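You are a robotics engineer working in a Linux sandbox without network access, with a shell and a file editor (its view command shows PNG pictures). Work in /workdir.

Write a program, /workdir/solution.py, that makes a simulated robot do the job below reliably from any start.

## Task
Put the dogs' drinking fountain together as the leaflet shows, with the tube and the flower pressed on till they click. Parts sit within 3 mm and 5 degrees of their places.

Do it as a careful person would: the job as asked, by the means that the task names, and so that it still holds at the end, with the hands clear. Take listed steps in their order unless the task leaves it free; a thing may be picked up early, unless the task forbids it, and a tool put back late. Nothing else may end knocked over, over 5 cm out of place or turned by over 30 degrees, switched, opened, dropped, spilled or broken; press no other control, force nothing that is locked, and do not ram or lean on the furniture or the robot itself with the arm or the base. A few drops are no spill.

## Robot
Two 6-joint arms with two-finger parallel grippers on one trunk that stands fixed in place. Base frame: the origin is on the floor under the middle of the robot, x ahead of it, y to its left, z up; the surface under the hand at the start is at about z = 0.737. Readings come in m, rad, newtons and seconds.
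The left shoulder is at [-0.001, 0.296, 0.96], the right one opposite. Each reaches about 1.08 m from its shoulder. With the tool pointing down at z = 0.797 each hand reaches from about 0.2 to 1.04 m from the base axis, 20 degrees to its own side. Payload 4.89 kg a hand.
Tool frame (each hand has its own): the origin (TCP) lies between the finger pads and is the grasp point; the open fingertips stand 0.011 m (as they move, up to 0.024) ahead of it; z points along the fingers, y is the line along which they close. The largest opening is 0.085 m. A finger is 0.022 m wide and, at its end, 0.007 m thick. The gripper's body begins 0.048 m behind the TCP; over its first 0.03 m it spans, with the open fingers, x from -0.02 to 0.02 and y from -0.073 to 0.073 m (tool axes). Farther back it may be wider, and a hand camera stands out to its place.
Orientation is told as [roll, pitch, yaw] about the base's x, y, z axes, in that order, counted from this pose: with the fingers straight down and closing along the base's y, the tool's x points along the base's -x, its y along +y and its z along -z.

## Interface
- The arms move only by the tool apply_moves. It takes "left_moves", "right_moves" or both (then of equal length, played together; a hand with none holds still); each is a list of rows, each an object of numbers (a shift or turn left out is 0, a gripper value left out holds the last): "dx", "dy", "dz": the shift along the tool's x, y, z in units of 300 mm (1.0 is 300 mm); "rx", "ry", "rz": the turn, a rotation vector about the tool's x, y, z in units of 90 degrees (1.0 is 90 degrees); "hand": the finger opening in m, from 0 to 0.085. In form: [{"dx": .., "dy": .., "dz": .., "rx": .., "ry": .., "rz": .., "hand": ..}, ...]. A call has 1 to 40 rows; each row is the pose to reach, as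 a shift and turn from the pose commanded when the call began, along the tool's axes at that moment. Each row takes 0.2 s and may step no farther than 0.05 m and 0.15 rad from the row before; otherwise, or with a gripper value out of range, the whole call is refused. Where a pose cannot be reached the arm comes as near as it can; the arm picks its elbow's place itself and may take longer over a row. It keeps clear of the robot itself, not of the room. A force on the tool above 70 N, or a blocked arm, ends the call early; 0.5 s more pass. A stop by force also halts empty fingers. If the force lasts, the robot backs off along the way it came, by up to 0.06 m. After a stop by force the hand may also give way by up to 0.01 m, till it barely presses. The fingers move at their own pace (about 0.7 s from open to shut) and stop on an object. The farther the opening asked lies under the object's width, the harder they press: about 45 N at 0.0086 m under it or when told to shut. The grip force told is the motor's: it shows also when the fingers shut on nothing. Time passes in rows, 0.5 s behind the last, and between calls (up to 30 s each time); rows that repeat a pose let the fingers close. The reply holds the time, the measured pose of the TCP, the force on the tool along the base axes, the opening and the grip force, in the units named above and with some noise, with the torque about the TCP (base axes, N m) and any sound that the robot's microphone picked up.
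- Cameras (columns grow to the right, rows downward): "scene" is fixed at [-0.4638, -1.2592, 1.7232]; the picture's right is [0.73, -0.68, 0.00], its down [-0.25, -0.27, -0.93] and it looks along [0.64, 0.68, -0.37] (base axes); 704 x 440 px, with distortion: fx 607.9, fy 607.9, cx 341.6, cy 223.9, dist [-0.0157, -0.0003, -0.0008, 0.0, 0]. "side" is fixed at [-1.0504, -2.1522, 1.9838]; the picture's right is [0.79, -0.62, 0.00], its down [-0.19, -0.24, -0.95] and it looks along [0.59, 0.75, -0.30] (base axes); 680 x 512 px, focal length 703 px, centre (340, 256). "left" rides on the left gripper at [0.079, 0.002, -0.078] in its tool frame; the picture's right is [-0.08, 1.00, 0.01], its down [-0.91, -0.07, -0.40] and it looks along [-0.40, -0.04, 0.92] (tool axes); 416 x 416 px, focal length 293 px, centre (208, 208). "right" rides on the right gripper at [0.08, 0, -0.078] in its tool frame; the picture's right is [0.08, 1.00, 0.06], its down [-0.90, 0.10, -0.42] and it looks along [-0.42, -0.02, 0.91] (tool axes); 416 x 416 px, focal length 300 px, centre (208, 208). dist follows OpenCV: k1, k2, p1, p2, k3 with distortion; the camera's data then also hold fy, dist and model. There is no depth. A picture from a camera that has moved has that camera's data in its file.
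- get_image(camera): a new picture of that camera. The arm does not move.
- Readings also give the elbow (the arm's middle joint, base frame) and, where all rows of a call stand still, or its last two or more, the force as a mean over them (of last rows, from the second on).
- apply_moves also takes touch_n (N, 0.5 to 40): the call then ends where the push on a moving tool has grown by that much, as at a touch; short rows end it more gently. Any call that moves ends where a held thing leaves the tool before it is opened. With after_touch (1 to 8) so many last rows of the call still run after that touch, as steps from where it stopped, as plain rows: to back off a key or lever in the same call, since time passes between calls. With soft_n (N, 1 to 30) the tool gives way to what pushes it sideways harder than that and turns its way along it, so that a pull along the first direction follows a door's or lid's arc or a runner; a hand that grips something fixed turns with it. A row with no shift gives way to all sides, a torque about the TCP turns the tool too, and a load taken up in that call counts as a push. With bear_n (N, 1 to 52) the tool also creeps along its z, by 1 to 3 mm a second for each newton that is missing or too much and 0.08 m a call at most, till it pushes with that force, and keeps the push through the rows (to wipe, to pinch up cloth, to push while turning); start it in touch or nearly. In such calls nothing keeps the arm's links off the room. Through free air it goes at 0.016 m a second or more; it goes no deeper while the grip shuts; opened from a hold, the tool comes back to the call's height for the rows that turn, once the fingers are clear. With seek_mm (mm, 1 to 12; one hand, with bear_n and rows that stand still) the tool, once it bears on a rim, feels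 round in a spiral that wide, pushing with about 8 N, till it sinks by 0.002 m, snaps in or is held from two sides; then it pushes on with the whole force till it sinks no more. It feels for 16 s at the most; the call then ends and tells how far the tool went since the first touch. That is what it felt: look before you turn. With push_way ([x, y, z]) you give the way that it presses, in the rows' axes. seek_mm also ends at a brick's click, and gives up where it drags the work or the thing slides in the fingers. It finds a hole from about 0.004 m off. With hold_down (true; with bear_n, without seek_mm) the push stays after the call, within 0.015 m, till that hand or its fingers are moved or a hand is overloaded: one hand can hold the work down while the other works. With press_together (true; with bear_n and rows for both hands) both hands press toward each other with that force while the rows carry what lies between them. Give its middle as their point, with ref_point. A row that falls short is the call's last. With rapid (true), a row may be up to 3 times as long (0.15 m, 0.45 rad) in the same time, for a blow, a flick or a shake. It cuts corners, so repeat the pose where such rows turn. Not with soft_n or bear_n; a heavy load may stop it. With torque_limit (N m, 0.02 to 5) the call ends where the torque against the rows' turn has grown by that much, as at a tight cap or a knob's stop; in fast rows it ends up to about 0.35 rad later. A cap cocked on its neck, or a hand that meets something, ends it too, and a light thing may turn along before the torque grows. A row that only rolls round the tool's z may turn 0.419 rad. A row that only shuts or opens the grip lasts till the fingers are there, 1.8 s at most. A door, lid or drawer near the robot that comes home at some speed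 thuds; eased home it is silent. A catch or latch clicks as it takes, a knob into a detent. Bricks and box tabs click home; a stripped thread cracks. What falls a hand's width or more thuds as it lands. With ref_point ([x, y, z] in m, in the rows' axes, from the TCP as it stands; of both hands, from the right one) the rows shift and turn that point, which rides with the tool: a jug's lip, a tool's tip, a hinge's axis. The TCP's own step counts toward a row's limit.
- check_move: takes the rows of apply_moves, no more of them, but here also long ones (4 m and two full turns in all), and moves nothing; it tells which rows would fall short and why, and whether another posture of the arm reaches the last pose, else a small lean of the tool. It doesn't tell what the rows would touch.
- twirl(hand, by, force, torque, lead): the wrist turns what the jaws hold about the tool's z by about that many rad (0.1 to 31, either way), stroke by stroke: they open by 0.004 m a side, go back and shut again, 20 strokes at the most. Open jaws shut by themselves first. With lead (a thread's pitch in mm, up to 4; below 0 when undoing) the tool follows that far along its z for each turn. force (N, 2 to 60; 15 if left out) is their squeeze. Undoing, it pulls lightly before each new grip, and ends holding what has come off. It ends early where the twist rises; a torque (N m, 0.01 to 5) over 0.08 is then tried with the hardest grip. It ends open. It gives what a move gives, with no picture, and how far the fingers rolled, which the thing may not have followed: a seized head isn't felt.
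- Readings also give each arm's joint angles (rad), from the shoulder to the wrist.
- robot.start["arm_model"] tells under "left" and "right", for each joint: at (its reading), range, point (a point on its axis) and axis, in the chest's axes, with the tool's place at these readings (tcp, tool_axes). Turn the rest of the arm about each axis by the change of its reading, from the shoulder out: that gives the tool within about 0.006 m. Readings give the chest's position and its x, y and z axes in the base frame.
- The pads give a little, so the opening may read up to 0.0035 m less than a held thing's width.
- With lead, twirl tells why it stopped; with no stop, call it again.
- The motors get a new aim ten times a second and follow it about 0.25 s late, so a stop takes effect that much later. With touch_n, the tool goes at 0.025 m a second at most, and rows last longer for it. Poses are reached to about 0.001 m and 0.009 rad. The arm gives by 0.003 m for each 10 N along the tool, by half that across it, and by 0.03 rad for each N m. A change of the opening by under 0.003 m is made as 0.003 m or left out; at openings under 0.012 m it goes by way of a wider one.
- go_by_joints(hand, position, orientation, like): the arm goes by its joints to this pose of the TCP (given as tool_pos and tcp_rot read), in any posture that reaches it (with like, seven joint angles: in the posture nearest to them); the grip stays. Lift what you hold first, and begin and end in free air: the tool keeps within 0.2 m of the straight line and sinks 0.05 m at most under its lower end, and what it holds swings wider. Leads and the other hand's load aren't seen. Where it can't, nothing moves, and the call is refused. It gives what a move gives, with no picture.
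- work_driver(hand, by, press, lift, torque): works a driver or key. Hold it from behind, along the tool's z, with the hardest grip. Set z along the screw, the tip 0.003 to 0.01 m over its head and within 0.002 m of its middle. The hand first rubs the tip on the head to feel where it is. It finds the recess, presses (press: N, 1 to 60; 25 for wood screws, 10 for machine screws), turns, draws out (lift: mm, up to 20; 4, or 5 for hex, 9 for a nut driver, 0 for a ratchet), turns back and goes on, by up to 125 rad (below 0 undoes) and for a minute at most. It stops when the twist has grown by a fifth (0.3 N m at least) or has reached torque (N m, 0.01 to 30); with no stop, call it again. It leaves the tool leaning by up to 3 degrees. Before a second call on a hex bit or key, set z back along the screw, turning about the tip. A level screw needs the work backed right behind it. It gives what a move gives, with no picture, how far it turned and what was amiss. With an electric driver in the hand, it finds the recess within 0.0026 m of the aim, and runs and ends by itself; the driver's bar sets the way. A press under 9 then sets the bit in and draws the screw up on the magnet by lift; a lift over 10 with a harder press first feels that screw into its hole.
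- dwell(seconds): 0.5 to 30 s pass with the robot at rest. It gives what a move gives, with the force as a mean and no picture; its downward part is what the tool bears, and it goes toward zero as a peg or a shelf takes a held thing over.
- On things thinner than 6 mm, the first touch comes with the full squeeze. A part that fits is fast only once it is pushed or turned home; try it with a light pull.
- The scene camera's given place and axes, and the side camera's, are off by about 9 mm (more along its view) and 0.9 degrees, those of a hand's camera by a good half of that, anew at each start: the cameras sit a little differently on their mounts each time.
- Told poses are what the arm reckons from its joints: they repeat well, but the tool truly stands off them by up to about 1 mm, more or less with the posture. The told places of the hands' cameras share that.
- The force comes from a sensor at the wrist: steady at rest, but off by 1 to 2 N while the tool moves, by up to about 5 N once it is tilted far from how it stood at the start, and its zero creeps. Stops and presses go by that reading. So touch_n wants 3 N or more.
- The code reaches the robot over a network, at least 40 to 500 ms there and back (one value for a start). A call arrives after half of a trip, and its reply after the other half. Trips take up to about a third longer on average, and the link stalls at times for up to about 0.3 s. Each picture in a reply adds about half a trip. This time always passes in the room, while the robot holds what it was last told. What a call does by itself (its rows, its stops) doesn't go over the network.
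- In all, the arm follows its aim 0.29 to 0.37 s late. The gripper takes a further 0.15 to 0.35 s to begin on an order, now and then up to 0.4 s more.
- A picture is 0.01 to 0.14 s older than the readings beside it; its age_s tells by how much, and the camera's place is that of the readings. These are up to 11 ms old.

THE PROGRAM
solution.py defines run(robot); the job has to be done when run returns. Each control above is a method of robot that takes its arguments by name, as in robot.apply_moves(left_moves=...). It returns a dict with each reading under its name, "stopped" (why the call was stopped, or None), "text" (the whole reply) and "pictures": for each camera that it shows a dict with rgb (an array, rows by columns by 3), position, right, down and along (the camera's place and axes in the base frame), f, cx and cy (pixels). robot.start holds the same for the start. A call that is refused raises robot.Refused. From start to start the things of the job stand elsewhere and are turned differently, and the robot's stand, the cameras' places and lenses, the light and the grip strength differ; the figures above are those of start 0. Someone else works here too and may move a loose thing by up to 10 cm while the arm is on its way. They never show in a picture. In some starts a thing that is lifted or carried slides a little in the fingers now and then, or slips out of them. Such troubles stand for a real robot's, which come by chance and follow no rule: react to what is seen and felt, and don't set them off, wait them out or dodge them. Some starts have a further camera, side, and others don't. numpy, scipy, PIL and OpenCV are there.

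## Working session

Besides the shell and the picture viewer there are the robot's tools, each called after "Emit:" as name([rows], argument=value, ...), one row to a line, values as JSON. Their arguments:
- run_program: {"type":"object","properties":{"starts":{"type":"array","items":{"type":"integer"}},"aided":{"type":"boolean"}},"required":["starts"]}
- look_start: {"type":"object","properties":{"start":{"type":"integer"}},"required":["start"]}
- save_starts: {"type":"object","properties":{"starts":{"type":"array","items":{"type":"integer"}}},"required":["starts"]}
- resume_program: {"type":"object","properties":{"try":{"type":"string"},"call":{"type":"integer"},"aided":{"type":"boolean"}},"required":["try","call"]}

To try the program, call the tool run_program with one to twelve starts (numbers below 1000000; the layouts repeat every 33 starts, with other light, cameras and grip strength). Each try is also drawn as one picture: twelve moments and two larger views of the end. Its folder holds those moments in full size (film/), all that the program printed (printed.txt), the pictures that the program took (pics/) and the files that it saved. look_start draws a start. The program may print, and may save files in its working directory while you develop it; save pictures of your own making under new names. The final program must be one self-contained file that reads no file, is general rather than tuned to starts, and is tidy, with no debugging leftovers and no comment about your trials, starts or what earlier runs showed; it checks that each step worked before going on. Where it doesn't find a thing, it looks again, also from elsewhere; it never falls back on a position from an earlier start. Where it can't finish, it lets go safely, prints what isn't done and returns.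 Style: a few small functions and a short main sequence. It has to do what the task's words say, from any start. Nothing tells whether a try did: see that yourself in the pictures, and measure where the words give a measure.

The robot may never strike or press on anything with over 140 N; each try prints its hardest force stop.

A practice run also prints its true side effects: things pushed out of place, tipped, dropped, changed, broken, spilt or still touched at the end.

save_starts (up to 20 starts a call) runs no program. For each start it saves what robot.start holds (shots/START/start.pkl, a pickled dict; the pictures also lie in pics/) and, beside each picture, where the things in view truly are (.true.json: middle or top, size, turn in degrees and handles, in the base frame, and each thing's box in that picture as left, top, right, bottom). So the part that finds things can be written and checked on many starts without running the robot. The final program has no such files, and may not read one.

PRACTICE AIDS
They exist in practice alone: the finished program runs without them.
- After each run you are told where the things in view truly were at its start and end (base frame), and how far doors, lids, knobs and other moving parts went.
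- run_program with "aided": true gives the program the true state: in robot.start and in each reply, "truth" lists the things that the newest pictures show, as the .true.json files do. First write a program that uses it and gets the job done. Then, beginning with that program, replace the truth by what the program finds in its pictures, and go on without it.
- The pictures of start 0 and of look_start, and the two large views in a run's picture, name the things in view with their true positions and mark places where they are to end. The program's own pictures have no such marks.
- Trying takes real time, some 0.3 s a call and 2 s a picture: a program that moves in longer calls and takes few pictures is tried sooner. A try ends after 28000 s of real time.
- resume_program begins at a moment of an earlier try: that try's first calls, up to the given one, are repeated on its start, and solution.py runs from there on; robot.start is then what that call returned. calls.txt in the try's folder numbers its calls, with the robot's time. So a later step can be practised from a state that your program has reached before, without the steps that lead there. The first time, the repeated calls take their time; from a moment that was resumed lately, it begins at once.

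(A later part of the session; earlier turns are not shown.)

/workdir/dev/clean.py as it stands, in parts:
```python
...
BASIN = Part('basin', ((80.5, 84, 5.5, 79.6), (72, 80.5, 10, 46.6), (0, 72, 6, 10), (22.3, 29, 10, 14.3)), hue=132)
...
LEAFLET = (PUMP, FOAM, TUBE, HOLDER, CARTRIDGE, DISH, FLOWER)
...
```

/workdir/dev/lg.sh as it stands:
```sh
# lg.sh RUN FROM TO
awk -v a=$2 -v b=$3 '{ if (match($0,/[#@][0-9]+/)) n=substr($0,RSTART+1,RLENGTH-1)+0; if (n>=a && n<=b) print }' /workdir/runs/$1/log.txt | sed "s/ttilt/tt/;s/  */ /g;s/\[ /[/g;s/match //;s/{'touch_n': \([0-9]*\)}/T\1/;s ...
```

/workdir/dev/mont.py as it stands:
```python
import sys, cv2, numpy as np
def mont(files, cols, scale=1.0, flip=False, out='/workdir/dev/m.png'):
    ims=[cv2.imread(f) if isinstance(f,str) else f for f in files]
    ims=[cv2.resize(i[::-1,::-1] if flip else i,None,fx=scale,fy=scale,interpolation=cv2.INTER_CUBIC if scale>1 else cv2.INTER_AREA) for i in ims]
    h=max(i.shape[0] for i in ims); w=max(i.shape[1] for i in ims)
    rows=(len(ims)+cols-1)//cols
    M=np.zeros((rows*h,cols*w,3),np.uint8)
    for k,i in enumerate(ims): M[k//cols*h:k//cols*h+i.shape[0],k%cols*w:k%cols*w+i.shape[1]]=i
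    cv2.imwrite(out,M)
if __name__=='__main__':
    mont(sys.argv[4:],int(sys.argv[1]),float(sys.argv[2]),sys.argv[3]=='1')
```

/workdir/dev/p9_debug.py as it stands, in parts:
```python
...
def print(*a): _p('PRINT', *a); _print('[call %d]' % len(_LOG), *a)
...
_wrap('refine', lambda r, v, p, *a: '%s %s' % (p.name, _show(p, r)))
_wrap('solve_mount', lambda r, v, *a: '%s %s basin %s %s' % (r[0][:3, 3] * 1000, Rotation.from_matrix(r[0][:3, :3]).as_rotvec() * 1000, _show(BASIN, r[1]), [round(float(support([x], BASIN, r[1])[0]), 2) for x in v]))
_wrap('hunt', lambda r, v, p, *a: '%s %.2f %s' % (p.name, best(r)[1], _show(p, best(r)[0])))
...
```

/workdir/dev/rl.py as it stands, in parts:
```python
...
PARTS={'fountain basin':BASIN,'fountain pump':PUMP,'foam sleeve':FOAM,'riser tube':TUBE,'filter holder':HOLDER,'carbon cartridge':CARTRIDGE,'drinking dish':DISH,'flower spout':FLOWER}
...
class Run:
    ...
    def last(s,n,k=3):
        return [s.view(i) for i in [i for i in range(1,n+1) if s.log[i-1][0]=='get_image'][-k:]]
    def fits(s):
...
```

Emit:
run_program(starts=[148,149,150,151,152,153,154,155], aided=true)

```text
start 148: the program ran to its end; ended at 615 s after 298 calls; force stops 0; side effects: none; picture: runs/028_start148/film.png
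truly, at the start (base frame, m): fountain basin middle [0.899, -0.165, 0.778], turned -112.0 degrees; fountain pump middle [0.803, 0.085, 0.768], turned -46.0 degrees; foam sleeve middle [0.82, 0.198, 0.758], turned -35.0 degrees; filter holder middle [0.816, -0.394, 0.76], turned 81.0 degrees; carbon cartridge middle [0.536, -0.356, 0.747], turned 50.0 degrees; drinking dish middle [0.934, 0.11, 0.762], turned -41.0 degrees; riser tube middle [0.86, -0.515, 0.787], turned -7.0 degrees; flower spout middle [0.635, -0.387, 0.752], turned 6.0 degrees; spout parts board middle [0.808, -0.417, 0.747], turned -94.0 degrees; pump parts board middle [0.901, 0.123, 0.744], turned -90.0 degrees
truly, at the end (base frame, m): fountain basin middle [0.899, -0.165, 0.778], turned -112.0 degrees; fountain pump middle [0.899, -0.165, 0.766], turned -62.0 degrees; foam sleeve middle [0.9, -0.165, 0.765], turned -69.0 degrees; filter holder middle [0.899, -0.165, 0.799], turned 105.0 degrees; carbon cartridge middle [0.899, -0.164, 0.798], turned 82.0 degrees; drinking dish middle [0.899, -0.164, 0.827], turned -8.0 degrees; riser tube middle [0.899, -0.165, 0.817], turned 24.0 degrees; flower spout middle [0.899, -0.165, 0.862], turned 32.0 degrees
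[call 173] Trouble: stopped in row 5 (left hand): the held thing left the tool; the commanded pose is now the measured one
[call 220] Trouble: stopped in row 6 (right hand): the held thing left the tool; the commanded pose is now the measured one
[call 271] Trouble: low drop flower
[call 298] The fountain is complete.

start 149: the program ran to its end; ended at 633 s after 261 calls; force stops 0; side effects: none; picture: runs/028_start149/film.png
truly, at the start (base frame, m): fountain basin middle [0.823, 0.041, 0.783], turned -147.0 degrees; fountain pump middle [0.767, 0.202, 0.773], turned 173.0 degrees; foam sleeve middle [0.697, 0.334, 0.763], turned -20.0 degrees; filter holder middle [0.825, 0.341, 0.765], turned 7.0 degrees; carbon cartridge middle [0.659, -0.277, 0.752], turned 5.0 degrees; drinking dish middle [0.875, -0.171, 0.767], turned -126.0 degrees; riser tube middle [0.946, -0.284, 0.792], turned -81.0 degrees; flower spout middle [0.609, -0.155, 0.757], turned 86.0 degrees; pump parts board middle [0.789, 0.336, 0.749], turned -55.0 degrees; spout parts board middle [0.859, -0.189, 0.752], turned -83.0 degrees
truly, at the end (base frame, m): fountain basin middle [0.824, 0.041, 0.783], turned -147.0 degrees; foam sleeve middle [0.824, 0.041, 0.77], turned -33.0 degrees; filter holder middle [0.824, 0.041, 0.804], turned -47.0 degrees; carbon cartridge middle [0.824, 0.041, 0.803], turned 39.0 degrees; drinking dish middle [0.825, 0.041, 0.832], turned -126.0 degrees; riser tube middle [0.824, 0.041, 0.822], turned -61.0 degrees; flower spout middle [0.824, 0.041, 0.868], turned 91.0 degrees
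truly, parts that move: pink gift box right front ear turns from 90 (shut) to 0 (open) degrees: -0 at the start, -0 to -0 on the way, -0 at the end; pink gift box front wall turns from 90 (shut) to 0 (open) degrees: 0 at the start, 0 to 0 on the way, 0 at the end; pink gift box right outer wall turns from 90 (shut) to 0 (open) degrees: -0 at the start, -0 to -0 on the way, -0 at the end
[call 123] Trouble: stopped in row 5 (left hand): the held thing left the tool; the commanded pose is now the measured one
[call 175] Trouble: low drop cartridge
[call 211] Trouble: low drop drinking dish
[call 261] The fountain is complete.

start 150: the program ran to its end; ended at 1332 s after 399 calls; force stops 0; side effects: none; picture: runs/028_start150/film.png
truly, at the start (base frame, m): fountain basin middle [0.762, -0.07, 0.78], turned -77.0 degrees; fountain pump middle [0.731, 0.193, 0.77], turned 80.0 degrees; foam sleeve middle [0.792, 0.271, 0.76], turned -33.0 degrees; filter holder middle [0.805, -0.287, 0.762], turned 8.0 degrees; carbon cartridge middle [0.693, -0.38, 0.757], turned -169.0 degrees; drinking dish middle [0.869, 0.171, 0.764], turned 54.0 degrees; riser tube middle [0.818, -0.435, 0.789], turned -17.0 degrees; flower spout middle [0.56, -0.29, 0.754], turned 175.0 degrees; spout parts board middle [0.763, -0.326, 0.749], turned -93.0 degrees; pump parts board middle [0.827, 0.169, 0.746], turned -119.0 degrees
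truly, at the end (base frame, m): fountain basin middle [0.762, -0.07, 0.78], turned -77.0 degrees; fountain pump middle [0.762, -0.069, 0.768], turned 64.0 degrees; foam sleeve middle [0.762, -0.069, 0.767], turned -45.0 degrees; filter holder middle [0.762, -0.069, 0.801], turned 26.0 degrees; carbon cartridge middle [0.762, -0.069, 0.8], turned -153.0 degrees; drinking dish middle [0.763, -0.069, 0.829], turned 38.0 degrees; riser tube middle [0.762, -0.069, 0.819], turned 13.0 degrees; flower spout middle [0.762, -0.069, 0.865], turned 149.0 degrees
truly, parts that move: pink gift box right inner wall turns from 90 (shut) to 0 (open) degrees: 0 at the start, 0 to 0 on the way, 0 at the end; pink gift box right outer wall turns from 90 (shut) to 0 (open) degrees: -0 at the start, -0 to -0 on the way, -0 at the end; pink gift box right front ear turns from 90 (shut) to 0 (open) degrees: -0 at the start, -0 to -0 on the way, -0 at the end
[call 42] Trouble: the pump is not where it was
[call 147] Trouble: low drop filter holder
[call 239] Trouble: the filter holder cannot be reached
[call 399] The fountain is complete.

start 151: the program ran to its end; ended at 594 s after 272 calls; force stops 0; side effects: none; picture: runs/028_start151/film.png
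truly, at the start (base frame, m): fountain basin middle [0.843, 0.217, 0.774], turned -100.0 degrees; fountain pump middle [0.678, 0.414, 0.764], turned 103.0 degrees; foam sleeve middle [0.692, 0.541, 0.754], turned -32.0 degrees; filter holder middle [0.792, 0.46, 0.756], turned -10.0 degrees; carbon cartridge middle [0.595, -0.062, 0.743], turned -169.0 degrees; drinking dish middle [0.855, -0.048, 0.758], turned 155.0 degrees; riser tube middle [0.952, -0.127, 0.783], turned -142.0 degrees; flower spout middle [0.728, -0.046, 0.756], turned -87.0 degrees; pump parts board middle [0.765, 0.467, 0.74], turned -87.0 degrees; spout parts board middle [0.833, -0.075, 0.743], turned -63.0 degrees
truly, at the end (base frame, m): fountain basin middle [0.844, 0.218, 0.774], turned -99.0 degrees; fountain pump middle [0.844, 0.217, 0.762], turned 86.0 degrees; foam sleeve middle [0.844, 0.217, 0.761], turned -45.0 degrees; filter holder middle [0.844, 0.217, 0.795], turned 22.0 degrees; carbon cartridge middle [0.845, 0.217, 0.794], turned -140.0 degrees; drinking dish middle [0.844, 0.217, 0.823], turned -180.0 degrees; riser tube middle [0.844, 0.217, 0.813], turned -110.0 degrees; flower spout middle [0.844, 0.217, 0.858], turned -91.0 degrees
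truly, parts that move: pink gift box right front ear turns from 90 (shut) to 0 (open) degrees: -0 at the start, -0 to -0 on the way, -0 at the end
[call 43] Trouble: the pump is not where it was
[call 79] Trouble: low drop pump
[call 175] Trouble: stopped in row 5 (left hand): the held thing left the tool; the commanded pose is now the measured one
[call 272] The fountain is complete.

start 152: the program ran to its end; ended at 564 s after 265 calls; force stops 0; side effects: none; picture: runs/028_start152/film.png
truly, at the start (base frame, m): fountain basin middle [0.805, 0.055, 0.775], turned -87.0 degrees; fountain pump middle [0.699, 0.215, 0.765], turned 59.0 degrees; foam sleeve middle [0.691, 0.319, 0.755], turned -134.0 degrees; filter holder middle [0.819, 0.313, 0.757], turned 106.0 degrees; carbon cartridge middle [0.639, -0.229, 0.744], turned 34.0 degrees; drinking dish middle [0.845, -0.17, 0.759], turned 89.0 degrees; riser tube middle [0.911, -0.273, 0.784], turned -88.0 degrees; flower spout middle [0.659, -0.326, 0.749], turned 67.0 degrees; pump parts board middle [0.779, 0.303, 0.741], turned -85.0 degrees; spout parts board middle [0.834, -0.194, 0.744], turned -75.0 degrees
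truly, at the end (base frame, m): fountain basin middle [0.805, 0.055, 0.775], turned -87.0 degrees; fountain pump middle [0.806, 0.055, 0.763], turned 39.0 degrees; foam sleeve middle [0.805, 0.055, 0.762], turned -154.0 degrees; filter holder middle [0.806, 0.055, 0.796], turned 96.0 degrees; carbon cartridge middle [0.807, 0.054, 0.795], turned 65.0 degrees; drinking dish middle [0.806, 0.054, 0.824], turned 106.0 degrees; riser tube middle [0.806, 0.055, 0.814], turned -59.0 degrees; flower spout middle [0.806, 0.055, 0.859], turned 91.0 degrees
[call 57] Trouble: low drop pump
[call 95] Trouble: low drop foam sleeve
[call 156] Trouble: low drop filter holder
[call 237] Trouble: low drop flower
[call 265] The fountain is complete.

start 153: the program ran to its end; ended at 393 s after 184 calls; force stops 0; side effects: none; picture: runs/028_start153/film.png
truly, at the start (base frame, m): fountain basin middle [0.72, -0.209, 0.773], turned -91.0 degrees; fountain pump middle [0.763, 0.003, 0.763], turned 169.0 degrees; foam sleeve middle [0.814, 0.107, 0.753], turned -12.0 degrees; filter holder middle [0.909, 0.018, 0.755], turned 80.0 degrees; carbon cartridge middle [0.67, -0.54, 0.75], turned 47.0 degrees; drinking dish middle [0.773, -0.429, 0.757], turned -7.0 degrees; riser tube middle [0.847, -0.55, 0.782], turned -61.0 degrees; flower spout middle [0.486, -0.452, 0.747], turned -177.0 degrees; spout parts board middle [0.751, -0.468, 0.742], turned -88.0 degrees
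truly, at the end (base frame, m): fountain basin middle [0.721, -0.21, 0.773], turned -92.0 degrees; fountain pump middle [0.721, -0.209, 0.761], turned 151.0 degrees; foam sleeve middle [0.721, -0.21, 0.76], turned -28.0 degrees; filter holder middle [0.722, -0.209, 0.794], turned 65.0 degrees; carbon cartridge middle [0.721, -0.208, 0.793], turned 19.0 degrees; drinking dish middle [0.721, -0.209, 0.822], turned 22.0 degrees; riser tube middle [0.721, -0.209, 0.813], turned -47.0 degrees; flower spout middle [0.721, -0.209, 0.858], turned -149.0 degrees
truly, parts that move: pink gift box left front ear turns from 90 (shut) to 0 (open) degrees: -0 at the start, -0 to -0 on the way, -0 at the end; pink gift box left inner wall turns from 90 (shut) to 0 (open) degrees: 0 at the start, 0 to 0 on the way, 0 at the end
[call 184] The fountain is complete.

start 154: the program ran to its end; ended at 657 s after 264 calls; force stops 0; side effects: none; picture: runs/028_start154/film.png
truly, at the start (base frame, m): fountain basin middle [0.856, -0.048, 0.787], turned 15.0 degrees; fountain pump middle [0.727, 0.202, 0.777], turned -70.0 degrees; foam sleeve middle [0.742, 0.283, 0.767], turned -111.0 degrees; filter holder middle [0.845, 0.202, 0.769], turned -100.0 degrees; carbon cartridge middle [0.639, -0.377, 0.756], turned -25.0 degrees; drinking dish middle [0.85, -0.286, 0.771], turned -162.0 degrees; riser tube middle [0.935, -0.374, 0.796], turned 143.0 degrees; flower spout middle [0.645, -0.237, 0.761], turned -16.0 degrees; spout parts board middle [0.84, -0.297, 0.756], turned -86.0 degrees; pump parts board middle [0.82, 0.218, 0.753], turned -87.0 degrees
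truly, at the end (base frame, m): fountain basin middle [0.857, -0.048, 0.787], turned 15.0 degrees; fountain pump middle [0.857, -0.049, 0.775], turned -84.0 degrees; foam sleeve middle [0.857, -0.049, 0.774], turned -120.0 degrees; filter holder middle [0.856, -0.049, 0.808], turned -71.0 degrees; carbon cartridge middle [0.857, -0.049, 0.807], turned 3.0 degrees; drinking dish middle [0.857, -0.049, 0.836], turned -143.0 degrees; riser tube middle [0.857, -0.049, 0.826], turned 158.0 degrees; flower spout middle [0.857, -0.049, 0.871], turned -30.0 degrees
[call 112] Trouble: the filter holder is not where it was
[call 142] Trouble: stopped in row 5 (left hand): the held thing left the tool; the commanded pose is now the measured one
[call 196] Trouble: low drop cartridge
[call 264] The fountain is complete.

start 155: the program ran to its end; ended at 625 s after 306 calls; force stops 0; side effects: none; picture: runs/028_start155/film.png
truly, at the start (base frame, m): fountain basin middle [0.836, -0.206, 0.786], turned -99.0 degrees; fountain pump middle [0.772, -0.001, 0.776], turned 23.0 degrees; foam sleeve middle [0.828, 0.134, 0.766], turned -73.0 degrees; filter holder middle [0.839, -0.399, 0.768], turned -132.0 degrees; carbon cartridge middle [0.744, -0.546, 0.763], turned 129.0 degrees; drinking dish middle [0.929, 0.03, 0.77], turned 42.0 degrees; riser tube middle [0.865, -0.519, 0.795], turned 106.0 degrees; flower spout middle [0.574, -0.421, 0.76], turned 133.0 degrees; spout parts board middle [0.804, -0.447, 0.755], turned -81.0 degrees
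truly, at the end (base frame, m): fountain basin middle [0.836, -0.206, 0.786], turned -99.0 degrees; fountain pump middle [0.837, -0.206, 0.774], turned -9.0 degrees; foam sleeve middle [0.837, -0.207, 0.773], turned -105.0 degrees; filter holder middle [0.838, -0.206, 0.807], turned -113.0 degrees; carbon cartridge middle [0.839, -0.207, 0.806], turned 151.0 degrees; drinking dish middle [0.837, -0.207, 0.835], turned 22.0 degrees; riser tube middle [0.837, -0.206, 0.825], turned 122.0 degrees; flower spout middle [0.837, -0.206, 0.87], turned 98.0 degrees
[call 41] Trouble: the pump is not where it was
[call 185] Trouble: low drop drinking dish
[call 213] Trouble: stopped in row 7 (right hand): the held thing left the tool; the commanded pose is now the measured one
[call 279] Trouble: low drop flower
[call 306] The fountain is complete.
```

```bash
cd /workdir/dev; sh lg.sh 028_start150 147 335 | grep "relocate\|on_seat\|PRINT\|seated" | cut -c1-130; cat > q.py <<'E'
from rl import *
R=Run('028_start155'); last=None
for n,(name,k,r) in enumerate(R.log,1):
    T={PARTS[t['name']]:np.array(t['centre']) for t in r.get('truth') or [] if t['name'] in PARTS}
    if name=='get_image' and BASIN in T and n>75:
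        s='basin %s '%(T[BASIN][:2]*1000)+' '.join('%s%s'%(p.name[-4:],((T[p]-T[BASIN])[:2]*1000).round()) for p in LEAFLET if p in T and np.linalg.norm((T[p]-T[BASIN])[:2])<.01)
        if s!=last and n<200: print(n,s.replace('.',''))
        last=s
E
python3 q.py; sh lg.sh 028_start155 140 172 | grep -v "cross\|close_in\| sight " | cut -c1-140
```

```text
PRINT Trouble: low drop filter holder
 @163 search relocate filter holder 0.59 [763.1 -64.9 747.5] tilt 0.0 err [1.1 4.1 -39.5] tt 0
 @163 on_seat filter holder 0.50 [765.2 -67.6 786.1] tilt 0.2 err [3.3 1.3 -0.9] tt 0
 @163 hunt relocate filter holder 0.60 [755.8 -62.9 828.3] tilt 25.5 err [-9.7 11. 39.9] tt 0
 @169 search relocate filter holder 0.29 [772.6 -56.9 747.5] tilt 0.0 err [10.6 12.1 -39.5] tt 0
 @169 on_seat filter holder 0.51 [764.8 -67.7 786.1] tilt 0.0 err [2.8 1.3 -0.9] tt 0
 @169 hunt relocate filter holder 0.57 [751.4 -70.8 834. ] tilt 28.0 err [-17.2 -1.4 45.4] tt 0
 @175 search relocate filter holder 0.37 [747.8 -72.9 747.5] tilt 0.0 err [-14.2 -3.9 -39.5] tt 0
 @175 on_seat filter holder 0.46 [764.6 -67.7 786.2] tilt 0.4 err [2.5 1.2 -0.8] tt 0
 @175 hunt relocate filter holder 0.53 [752.9 -69.6 840.8] tilt 9.6 err [-7.4 -2.2 53.6] tt 0
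 @187 search relocate filter holder 0.51 [764. -57.9 747.5] tilt 0.0 err [2. 11.1 -39.5] tt 0
 @187 on_seat filter holder 0.45 [765.3 -67.8 786.2] tilt 0.2 err [3.2 1.2 -0.8] tt 0
 @187 hunt relocate filter holder 0.52 [754.8 -68.2 822.1] tilt 29.0 err [-13.8 -0.8 33.3] tt 0
 @200 search relocate filter holder 0.35 [863.3 171.3 747.5] tilt 0.0 err [101.3 240.3 -39.5] tt 0
 @200 on_seat filter holder 0.37 [764.8 -70. 786.1] tilt 0.1 err [2.9 -1. -0.9] tt 0
 @200 hunt relocate filter holder 0.46 [862.1 171.7 768.6] tilt 2.8 err [99.5 241. -18.4] tt 0
 @206 search relocate filter holder 0.47 [867.7 170.3 747.5] tilt 0.0 err [105.7 239.3 -39.5] tt 0
 @206 on_seat filter holder 0.40 [763.8 -69. 786.1] tilt 0.1 err [1.8 0. -0.9] tt 0
 @206 hunt relocate filter holder 0.50 [863.7 170.6 767.5] tilt 2.6 err [101.1 239.4 -19.5] tt 0
 @233 search relocate filter holder 0.17 [759. -68.2 747.5] tilt 0.0 err [-3. 0.8 -39.5] tt 0
 @233 on_seat filter holder 0.49 [765.4 -69.1 786.1] tilt 0.1 err [3.4 -0. -0.9] tt 0
 @233 hunt relocate filter holder 0.50 [757.3 -68. 825.1] tilt 10.2 err [-6.9 -0.1 37.9] tt 0
 @239 search relocate filter holder 0.25 [751.4 -72.4 747.5] tilt 0.0 err [-10.6 -3.4 -39.5] tt 0
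 @239 on_seat filter holder 0.47 [765.2 -67.5 786.2] tilt 0.3 err [3.1 1.5 -0.8] tt 0
 @239 hunt relocate filter holder 0.51 [755. -62.1 822.6] tilt 27.2 err [-4. 12.5 34. ] tt 0
PRINT Trouble: the filter holder cannot be reached
 @253 search relocate filter holder 0.55 [762.8 -57. 747.5] tilt 0.0 err [0.8 12. -39.5] tt 0
 @253 on_seat filter holder 0.43 [765.5 -68.9 786.1] tilt 0.1 err [3.5 0.1 -0.9] tt 0
 @253 hunt relocate filter holder 0.51 [759.8 -64.2 830.5] tilt 28.8 err [3. 9.2 41.8] tt 0
 @259 search relocate filter holder 0.05 [777.1 -72. 747.5] tilt 0.0 err [15.1 -3. -39.5] tt 0
 @259 on_seat filter holder 0.51 [764.9 -68.1 786.2] tilt 0.1 err [2.8 0.8 -0.8] tt 0
 @259 hunt relocate filter holder 0.59 [759. -66.3 834.6] tilt 17.4 err [-3.4 6.8 47. ] tt 0
 @265 search relocate filter holder 0.07 [915. -72.5 739.5] tilt 0.0 err [153. -3.5 -47.5] tt 0
 @265 on_seat filter holder 0.48 [764.7 -70. 786.1] tilt 0.1 err [2.7 -1. -0.9] tt 0
 @265 hunt relocate filter holder 0.27 [914.4 -122.2 807.6] tilt 49.5 err [162.9 -55.1 15.7] tt 0
 @277 search relocate filter holder 0.55 [763.5 -65.1 747.5] tilt 0.0 err [1.5 3.9 -39.5] tt 0
 @277 on_seat filter holder 0.48 [765. -67.7 786.1] tilt 0.1 err [3. 1.3 -0.9] tt 0
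 @277 hunt relocate filter holder 0.54 [754.9 -65.1 835. ] tilt 18.8 err [-9.3 7.8 47.3] tt 0
 @290 search relocate filter holder 0.47 [867.8 170.3 747.5] tilt 0.0 err [105.8 239.3 -39.5] tt 0
 @290 on_seat filter holder 0.39 [763.6 -68.1 786.1] tilt 0.0 err [1.6 0.9 -0.9] tt 0
 @290 hunt relocate filter holder 0.50 [863.3 170.8 767.6] tilt 2.8 err [100.7 239.6 -19.5] tt 0
 @296 search relocate filter holder 0.45 [867.4 171.9 747.5] tilt 0.0 err [105.4 240.9 -39.5] tt 0
 @296 on_seat filter holder 0.42 [765.6 -70.1 786.1] tilt 0.0 err [3.6 -1.1 -0.9] tt 0
 @296 hunt relocate filter holder 0.50 [862.9 171.8 767. ] tilt 3.4 err [100. 240.8 -20. ] tt 0
 @323 search relocate filter holder 0.00 [764.5 -66.3 747.5] tilt 0.0 err [2.5 2.7 -39.5] tt 0
 @323 on_seat filter holder 0.49 [765.6 -68.3 786.2] tilt 0.2 err [3.5 0.8 -0.8] tt 0
 @323 hunt relocate filter holder 0.50 [757.2 -67.9 825.4] tilt 10.9 err [-7.2 0.1 38.1] tt 0
 @329 search relocate filter holder 0.42 [761. -59.3 747.5] tilt 0.0 err [-1. 9.7 -39.5] tt 0
 @329 on_seat filter holder 0.49 [765.8 -69.1 786.1] tilt 0.1 err [3.8 -0.1 -0.9] tt 0
 @329 hunt relocate filter holder 0.45 [754.3 -56.8 805.5] tilt 40.4 err [-11.4 20.5 15.1] tt 0
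 @335 search relocate filter holder 0.24 [755.2 -70. 739.5] tilt 0.0 err [-6.8 -1. -47.5] tt 0
 @335 on_seat filter holder 0.45 [765.8 -67.7 786.1] tilt 0.1 err [3.8 1.3 -0.9] tt 0
 @335 hunt relocate filter holder 0.51 [757.6 -65.8 800.7] tilt 28.4 err [-9.6 7.4 12. ] tt 0
77 basin [ 836 -206] pump[ 1 -1]
84 basin [ 836 -206] pump[ 0 -1]
96 basin [ 836 -206] pump[ 0 -1] eeve[ 0 -1]
105 basin [ 836 -206] pump[ 1 -1] eeve[ 1 -1]
117 basin [ 836 -206] pump[ 1 -1] eeve[ 1 -1] tube[0 0]
120 basin [ 836 -206] pump[ 1 -1] eeve[ 1 -1] tube[2 0]
127 basin [ 836 -206] pump[1 0] eeve[ 1 -1] tube[1 0]
145 basin [ 836 -206] pump[1 0] eeve[ 1 -1] tube[1 0] lder[ 1 -1]
150 basin [ 836 -206] pump[1 0] eeve[ 1 -1] tube[1 0] lder[ 0 -1]
162 basin [ 836 -206] pump[1 0] eeve[ 1 -1] tube[1 0] lder[ 0 -1] idge[1 0]
169 basin [ 836 -206] pump[1 0] eeve[ 1 -1] tube[1 0] lder[2 0] idge[ 3 -1]
189 basin [ 836 -206] pump[1 0] eeve[ 1 -1] tube[1 0] lder[2 0] idge[ 3 -1] dish[ 1 -1]
#140 r move<carry [868.3 -207.1 911.5] [0.1 -0.2 -0.5] F [0.3 0.2 -0.8] gap 24.0 38N 
 @141 check_grip filter holder 0.77 [868.1 -207.8 880.8] tilt 0.3 err [1. -1.8 0.8] tt 0
 @141 check_grip filter holder 0.76 [868.1 -207.8 881. ] tilt 0.2 err [1. -1.8 1. ] tt 0
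 @141 check_grip line_up SAME col 0.83 [868.1 -207.8 881. ] tilt 0.2 err [1. -1.8 1. ] tt 0
 @141 sight_fountain fountain 0.74 [837.5 -208. 746.6] tilt 0.0 err [1.5 -2. 0.6] tt 0
#142 r move<line_up [837.7 -207.5 904.2] [0.1 -0.2 0. ] F [0.5 0.2 -0.7] gap 24.0 38N 
#143 r feel<lower<lower [838.5 -207. 830.9] [0. -0.1 -0.1] F [0.5 0. 0.6] gap 24.0 39N T4 TOUCH
#144 r feel<lower<lower [838.3 -207.2 830.8] [0. -0.1 0. ] F [0.6 0.4 0.8] gap 24.0 39N T6 TOUCH
 @145 check_grip filter holder 0.74 [837.8 -208.4 793.3] tilt 0.2 err [0.7 -1.3 0.3] tt 0
 @145 check_grip filter holder 0.50 [837.9 -208.4 800.7] tilt 0.3 err [0.8 -1.4 7.7] tt 0
 @145 check_grip lower SLID col 0.90 [837.8 -208.4 793.3] tilt 0.2 err [0.7 -1.3 0.3] tt 0
#146 r move<insert [837.5 -206.8 831.1] [0. -0.1 0. ] F [0.5 -0.4 0.3] gap 24.0 39N 
#147 r set_gap<let_go<insert [836.9 -207.8 831.1] [0.3 0.3 0. ] F [0.5 -0.1 0.3] gap 36.3 0N 
#148 r move<let_go [837.1 -207.3 936.7] [0.3 0.3 0. ] F [0.8 0.4 -0.2] gap 36.3 0N 
 @150 sight_fountain fountain 0.78 [837.1 -207.7 746.6] tilt 0.0 err [1.1 -1.7 0.6] tt 0
 @150 seated filter holder 0.67 [832.3 -208.4 806.1] tilt 1.3 err [-3.9 -1.6 13.1] tt 0
 @150 on_seat filter holder 0.65 [837.1 -207.8 793.2] tilt 0.1 err [1.1 -0.7 0.2] tt 0
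 @150 seated done True
 @150 choose_route bring cartridge direct cost 22 right lean 0 gap 76 goal tilt 0
#158 r set_gap<pick<bring [744.4 -547.7 779.2] [-0.1 0.1 -15.9] F [0.1 0.1 0. ] gap 56.7 44N 
 @159 pick cartridge 0.69 [743.6 -548.7 754.6] tilt 0.0 err [-0.4 -1.7 0.6] tt 0
#160 r move<carry [743.5 -547.5 907. ] [0. 0.1 -15.9] F [0.6 -0.1 -0.9] gap 56.7 44N 
#161 r move<carry [838.2 -206.7 906.3] [-0.2 0.2 -0.2] F [0.5 -0.4 0. ] gap 56.7 44N 
 @162 check_grip cartridge 0.63 [837.4 -207.7 881.9] tilt 0.8 err [0.5 -1.7 0.9] tt 0
 @162 check_grip cartridge 0.63 [837.6 -207.8 881.6] tilt 0.2 err [0.7 -1.7 0.6] tt 0
 @162 check_grip line_up SAME col 0.87 [837.6 -207.8 881.6] tilt 0.2 err [0.7 -1.7 0.6] tt 0
 @162 sight_fountain fountain 0.73 [836.8 -208.2 746.6] tilt 0.0 err [0.8 -2.2 0.6] tt 0
 @162 refine sight_seat filter holder [836.8 -208.2 793.2] tilt 0.0 err [0.8 -1.2 0.2] tt 0
#163 r move<line_up [836.7 -207.5 900.1] [-0.2 0.2 -0.2] F [0.7 0.4 -0.2] gap 56.7 44N 
#164 r feel<lower<lower [837.3 -207.3 822.3] [-0.1 0.2 -0.2] F [0.3 0.3 0.8] gap 56.7 44N T4 TOUCH
#165 r move<insert [837.3 -207.3 822.3] [-0.2 0.2 -0.2] F [0.6 0.4 0.8] gap 56.7 44N 
#166 r set_gap<let_go<insert [837.3 -207.3 822.2] [-0.1 0.2 -0.2] F [0.5 0. 0.4] gap 68.7 0N 
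#167 r move<let_go [837.2 -207.1 936.4] [-0.1 0.2 -0.2] F [0.6 -0.2 -0.4] gap 68.7 0N 
 @169 sight_fountain fountain 0.72 [837.5 -208. 746.6] tilt 0.0 err [1.5 -2. 0.6] tt 0
 @169 seated cartridge 0.74 [838.7 -208.1 800.7] tilt 0.2 err [-0.3 -1.1 3.7] tt 0
 @169 on_seat cartridge 0.68 [838.8 -208.7 797.3] tilt 0.1 err [-0.2 -1.7 0.3] tt 0
 @169 seated done True
 @169 choose_route bring drinking dish direct cost 63 right lean 20 gap 48 goal tilt 0
 @171 sight_fountain fountain 0.71 [838.6 -207.8 746.6] tilt 0.0 err [2.6 -1.8 0.6] tt 0
 @171 refine sight_seat riser tube [838.4 -207.8 784.6] tilt 0.0 err [1.4 -1.8 0.6] tt 0
```

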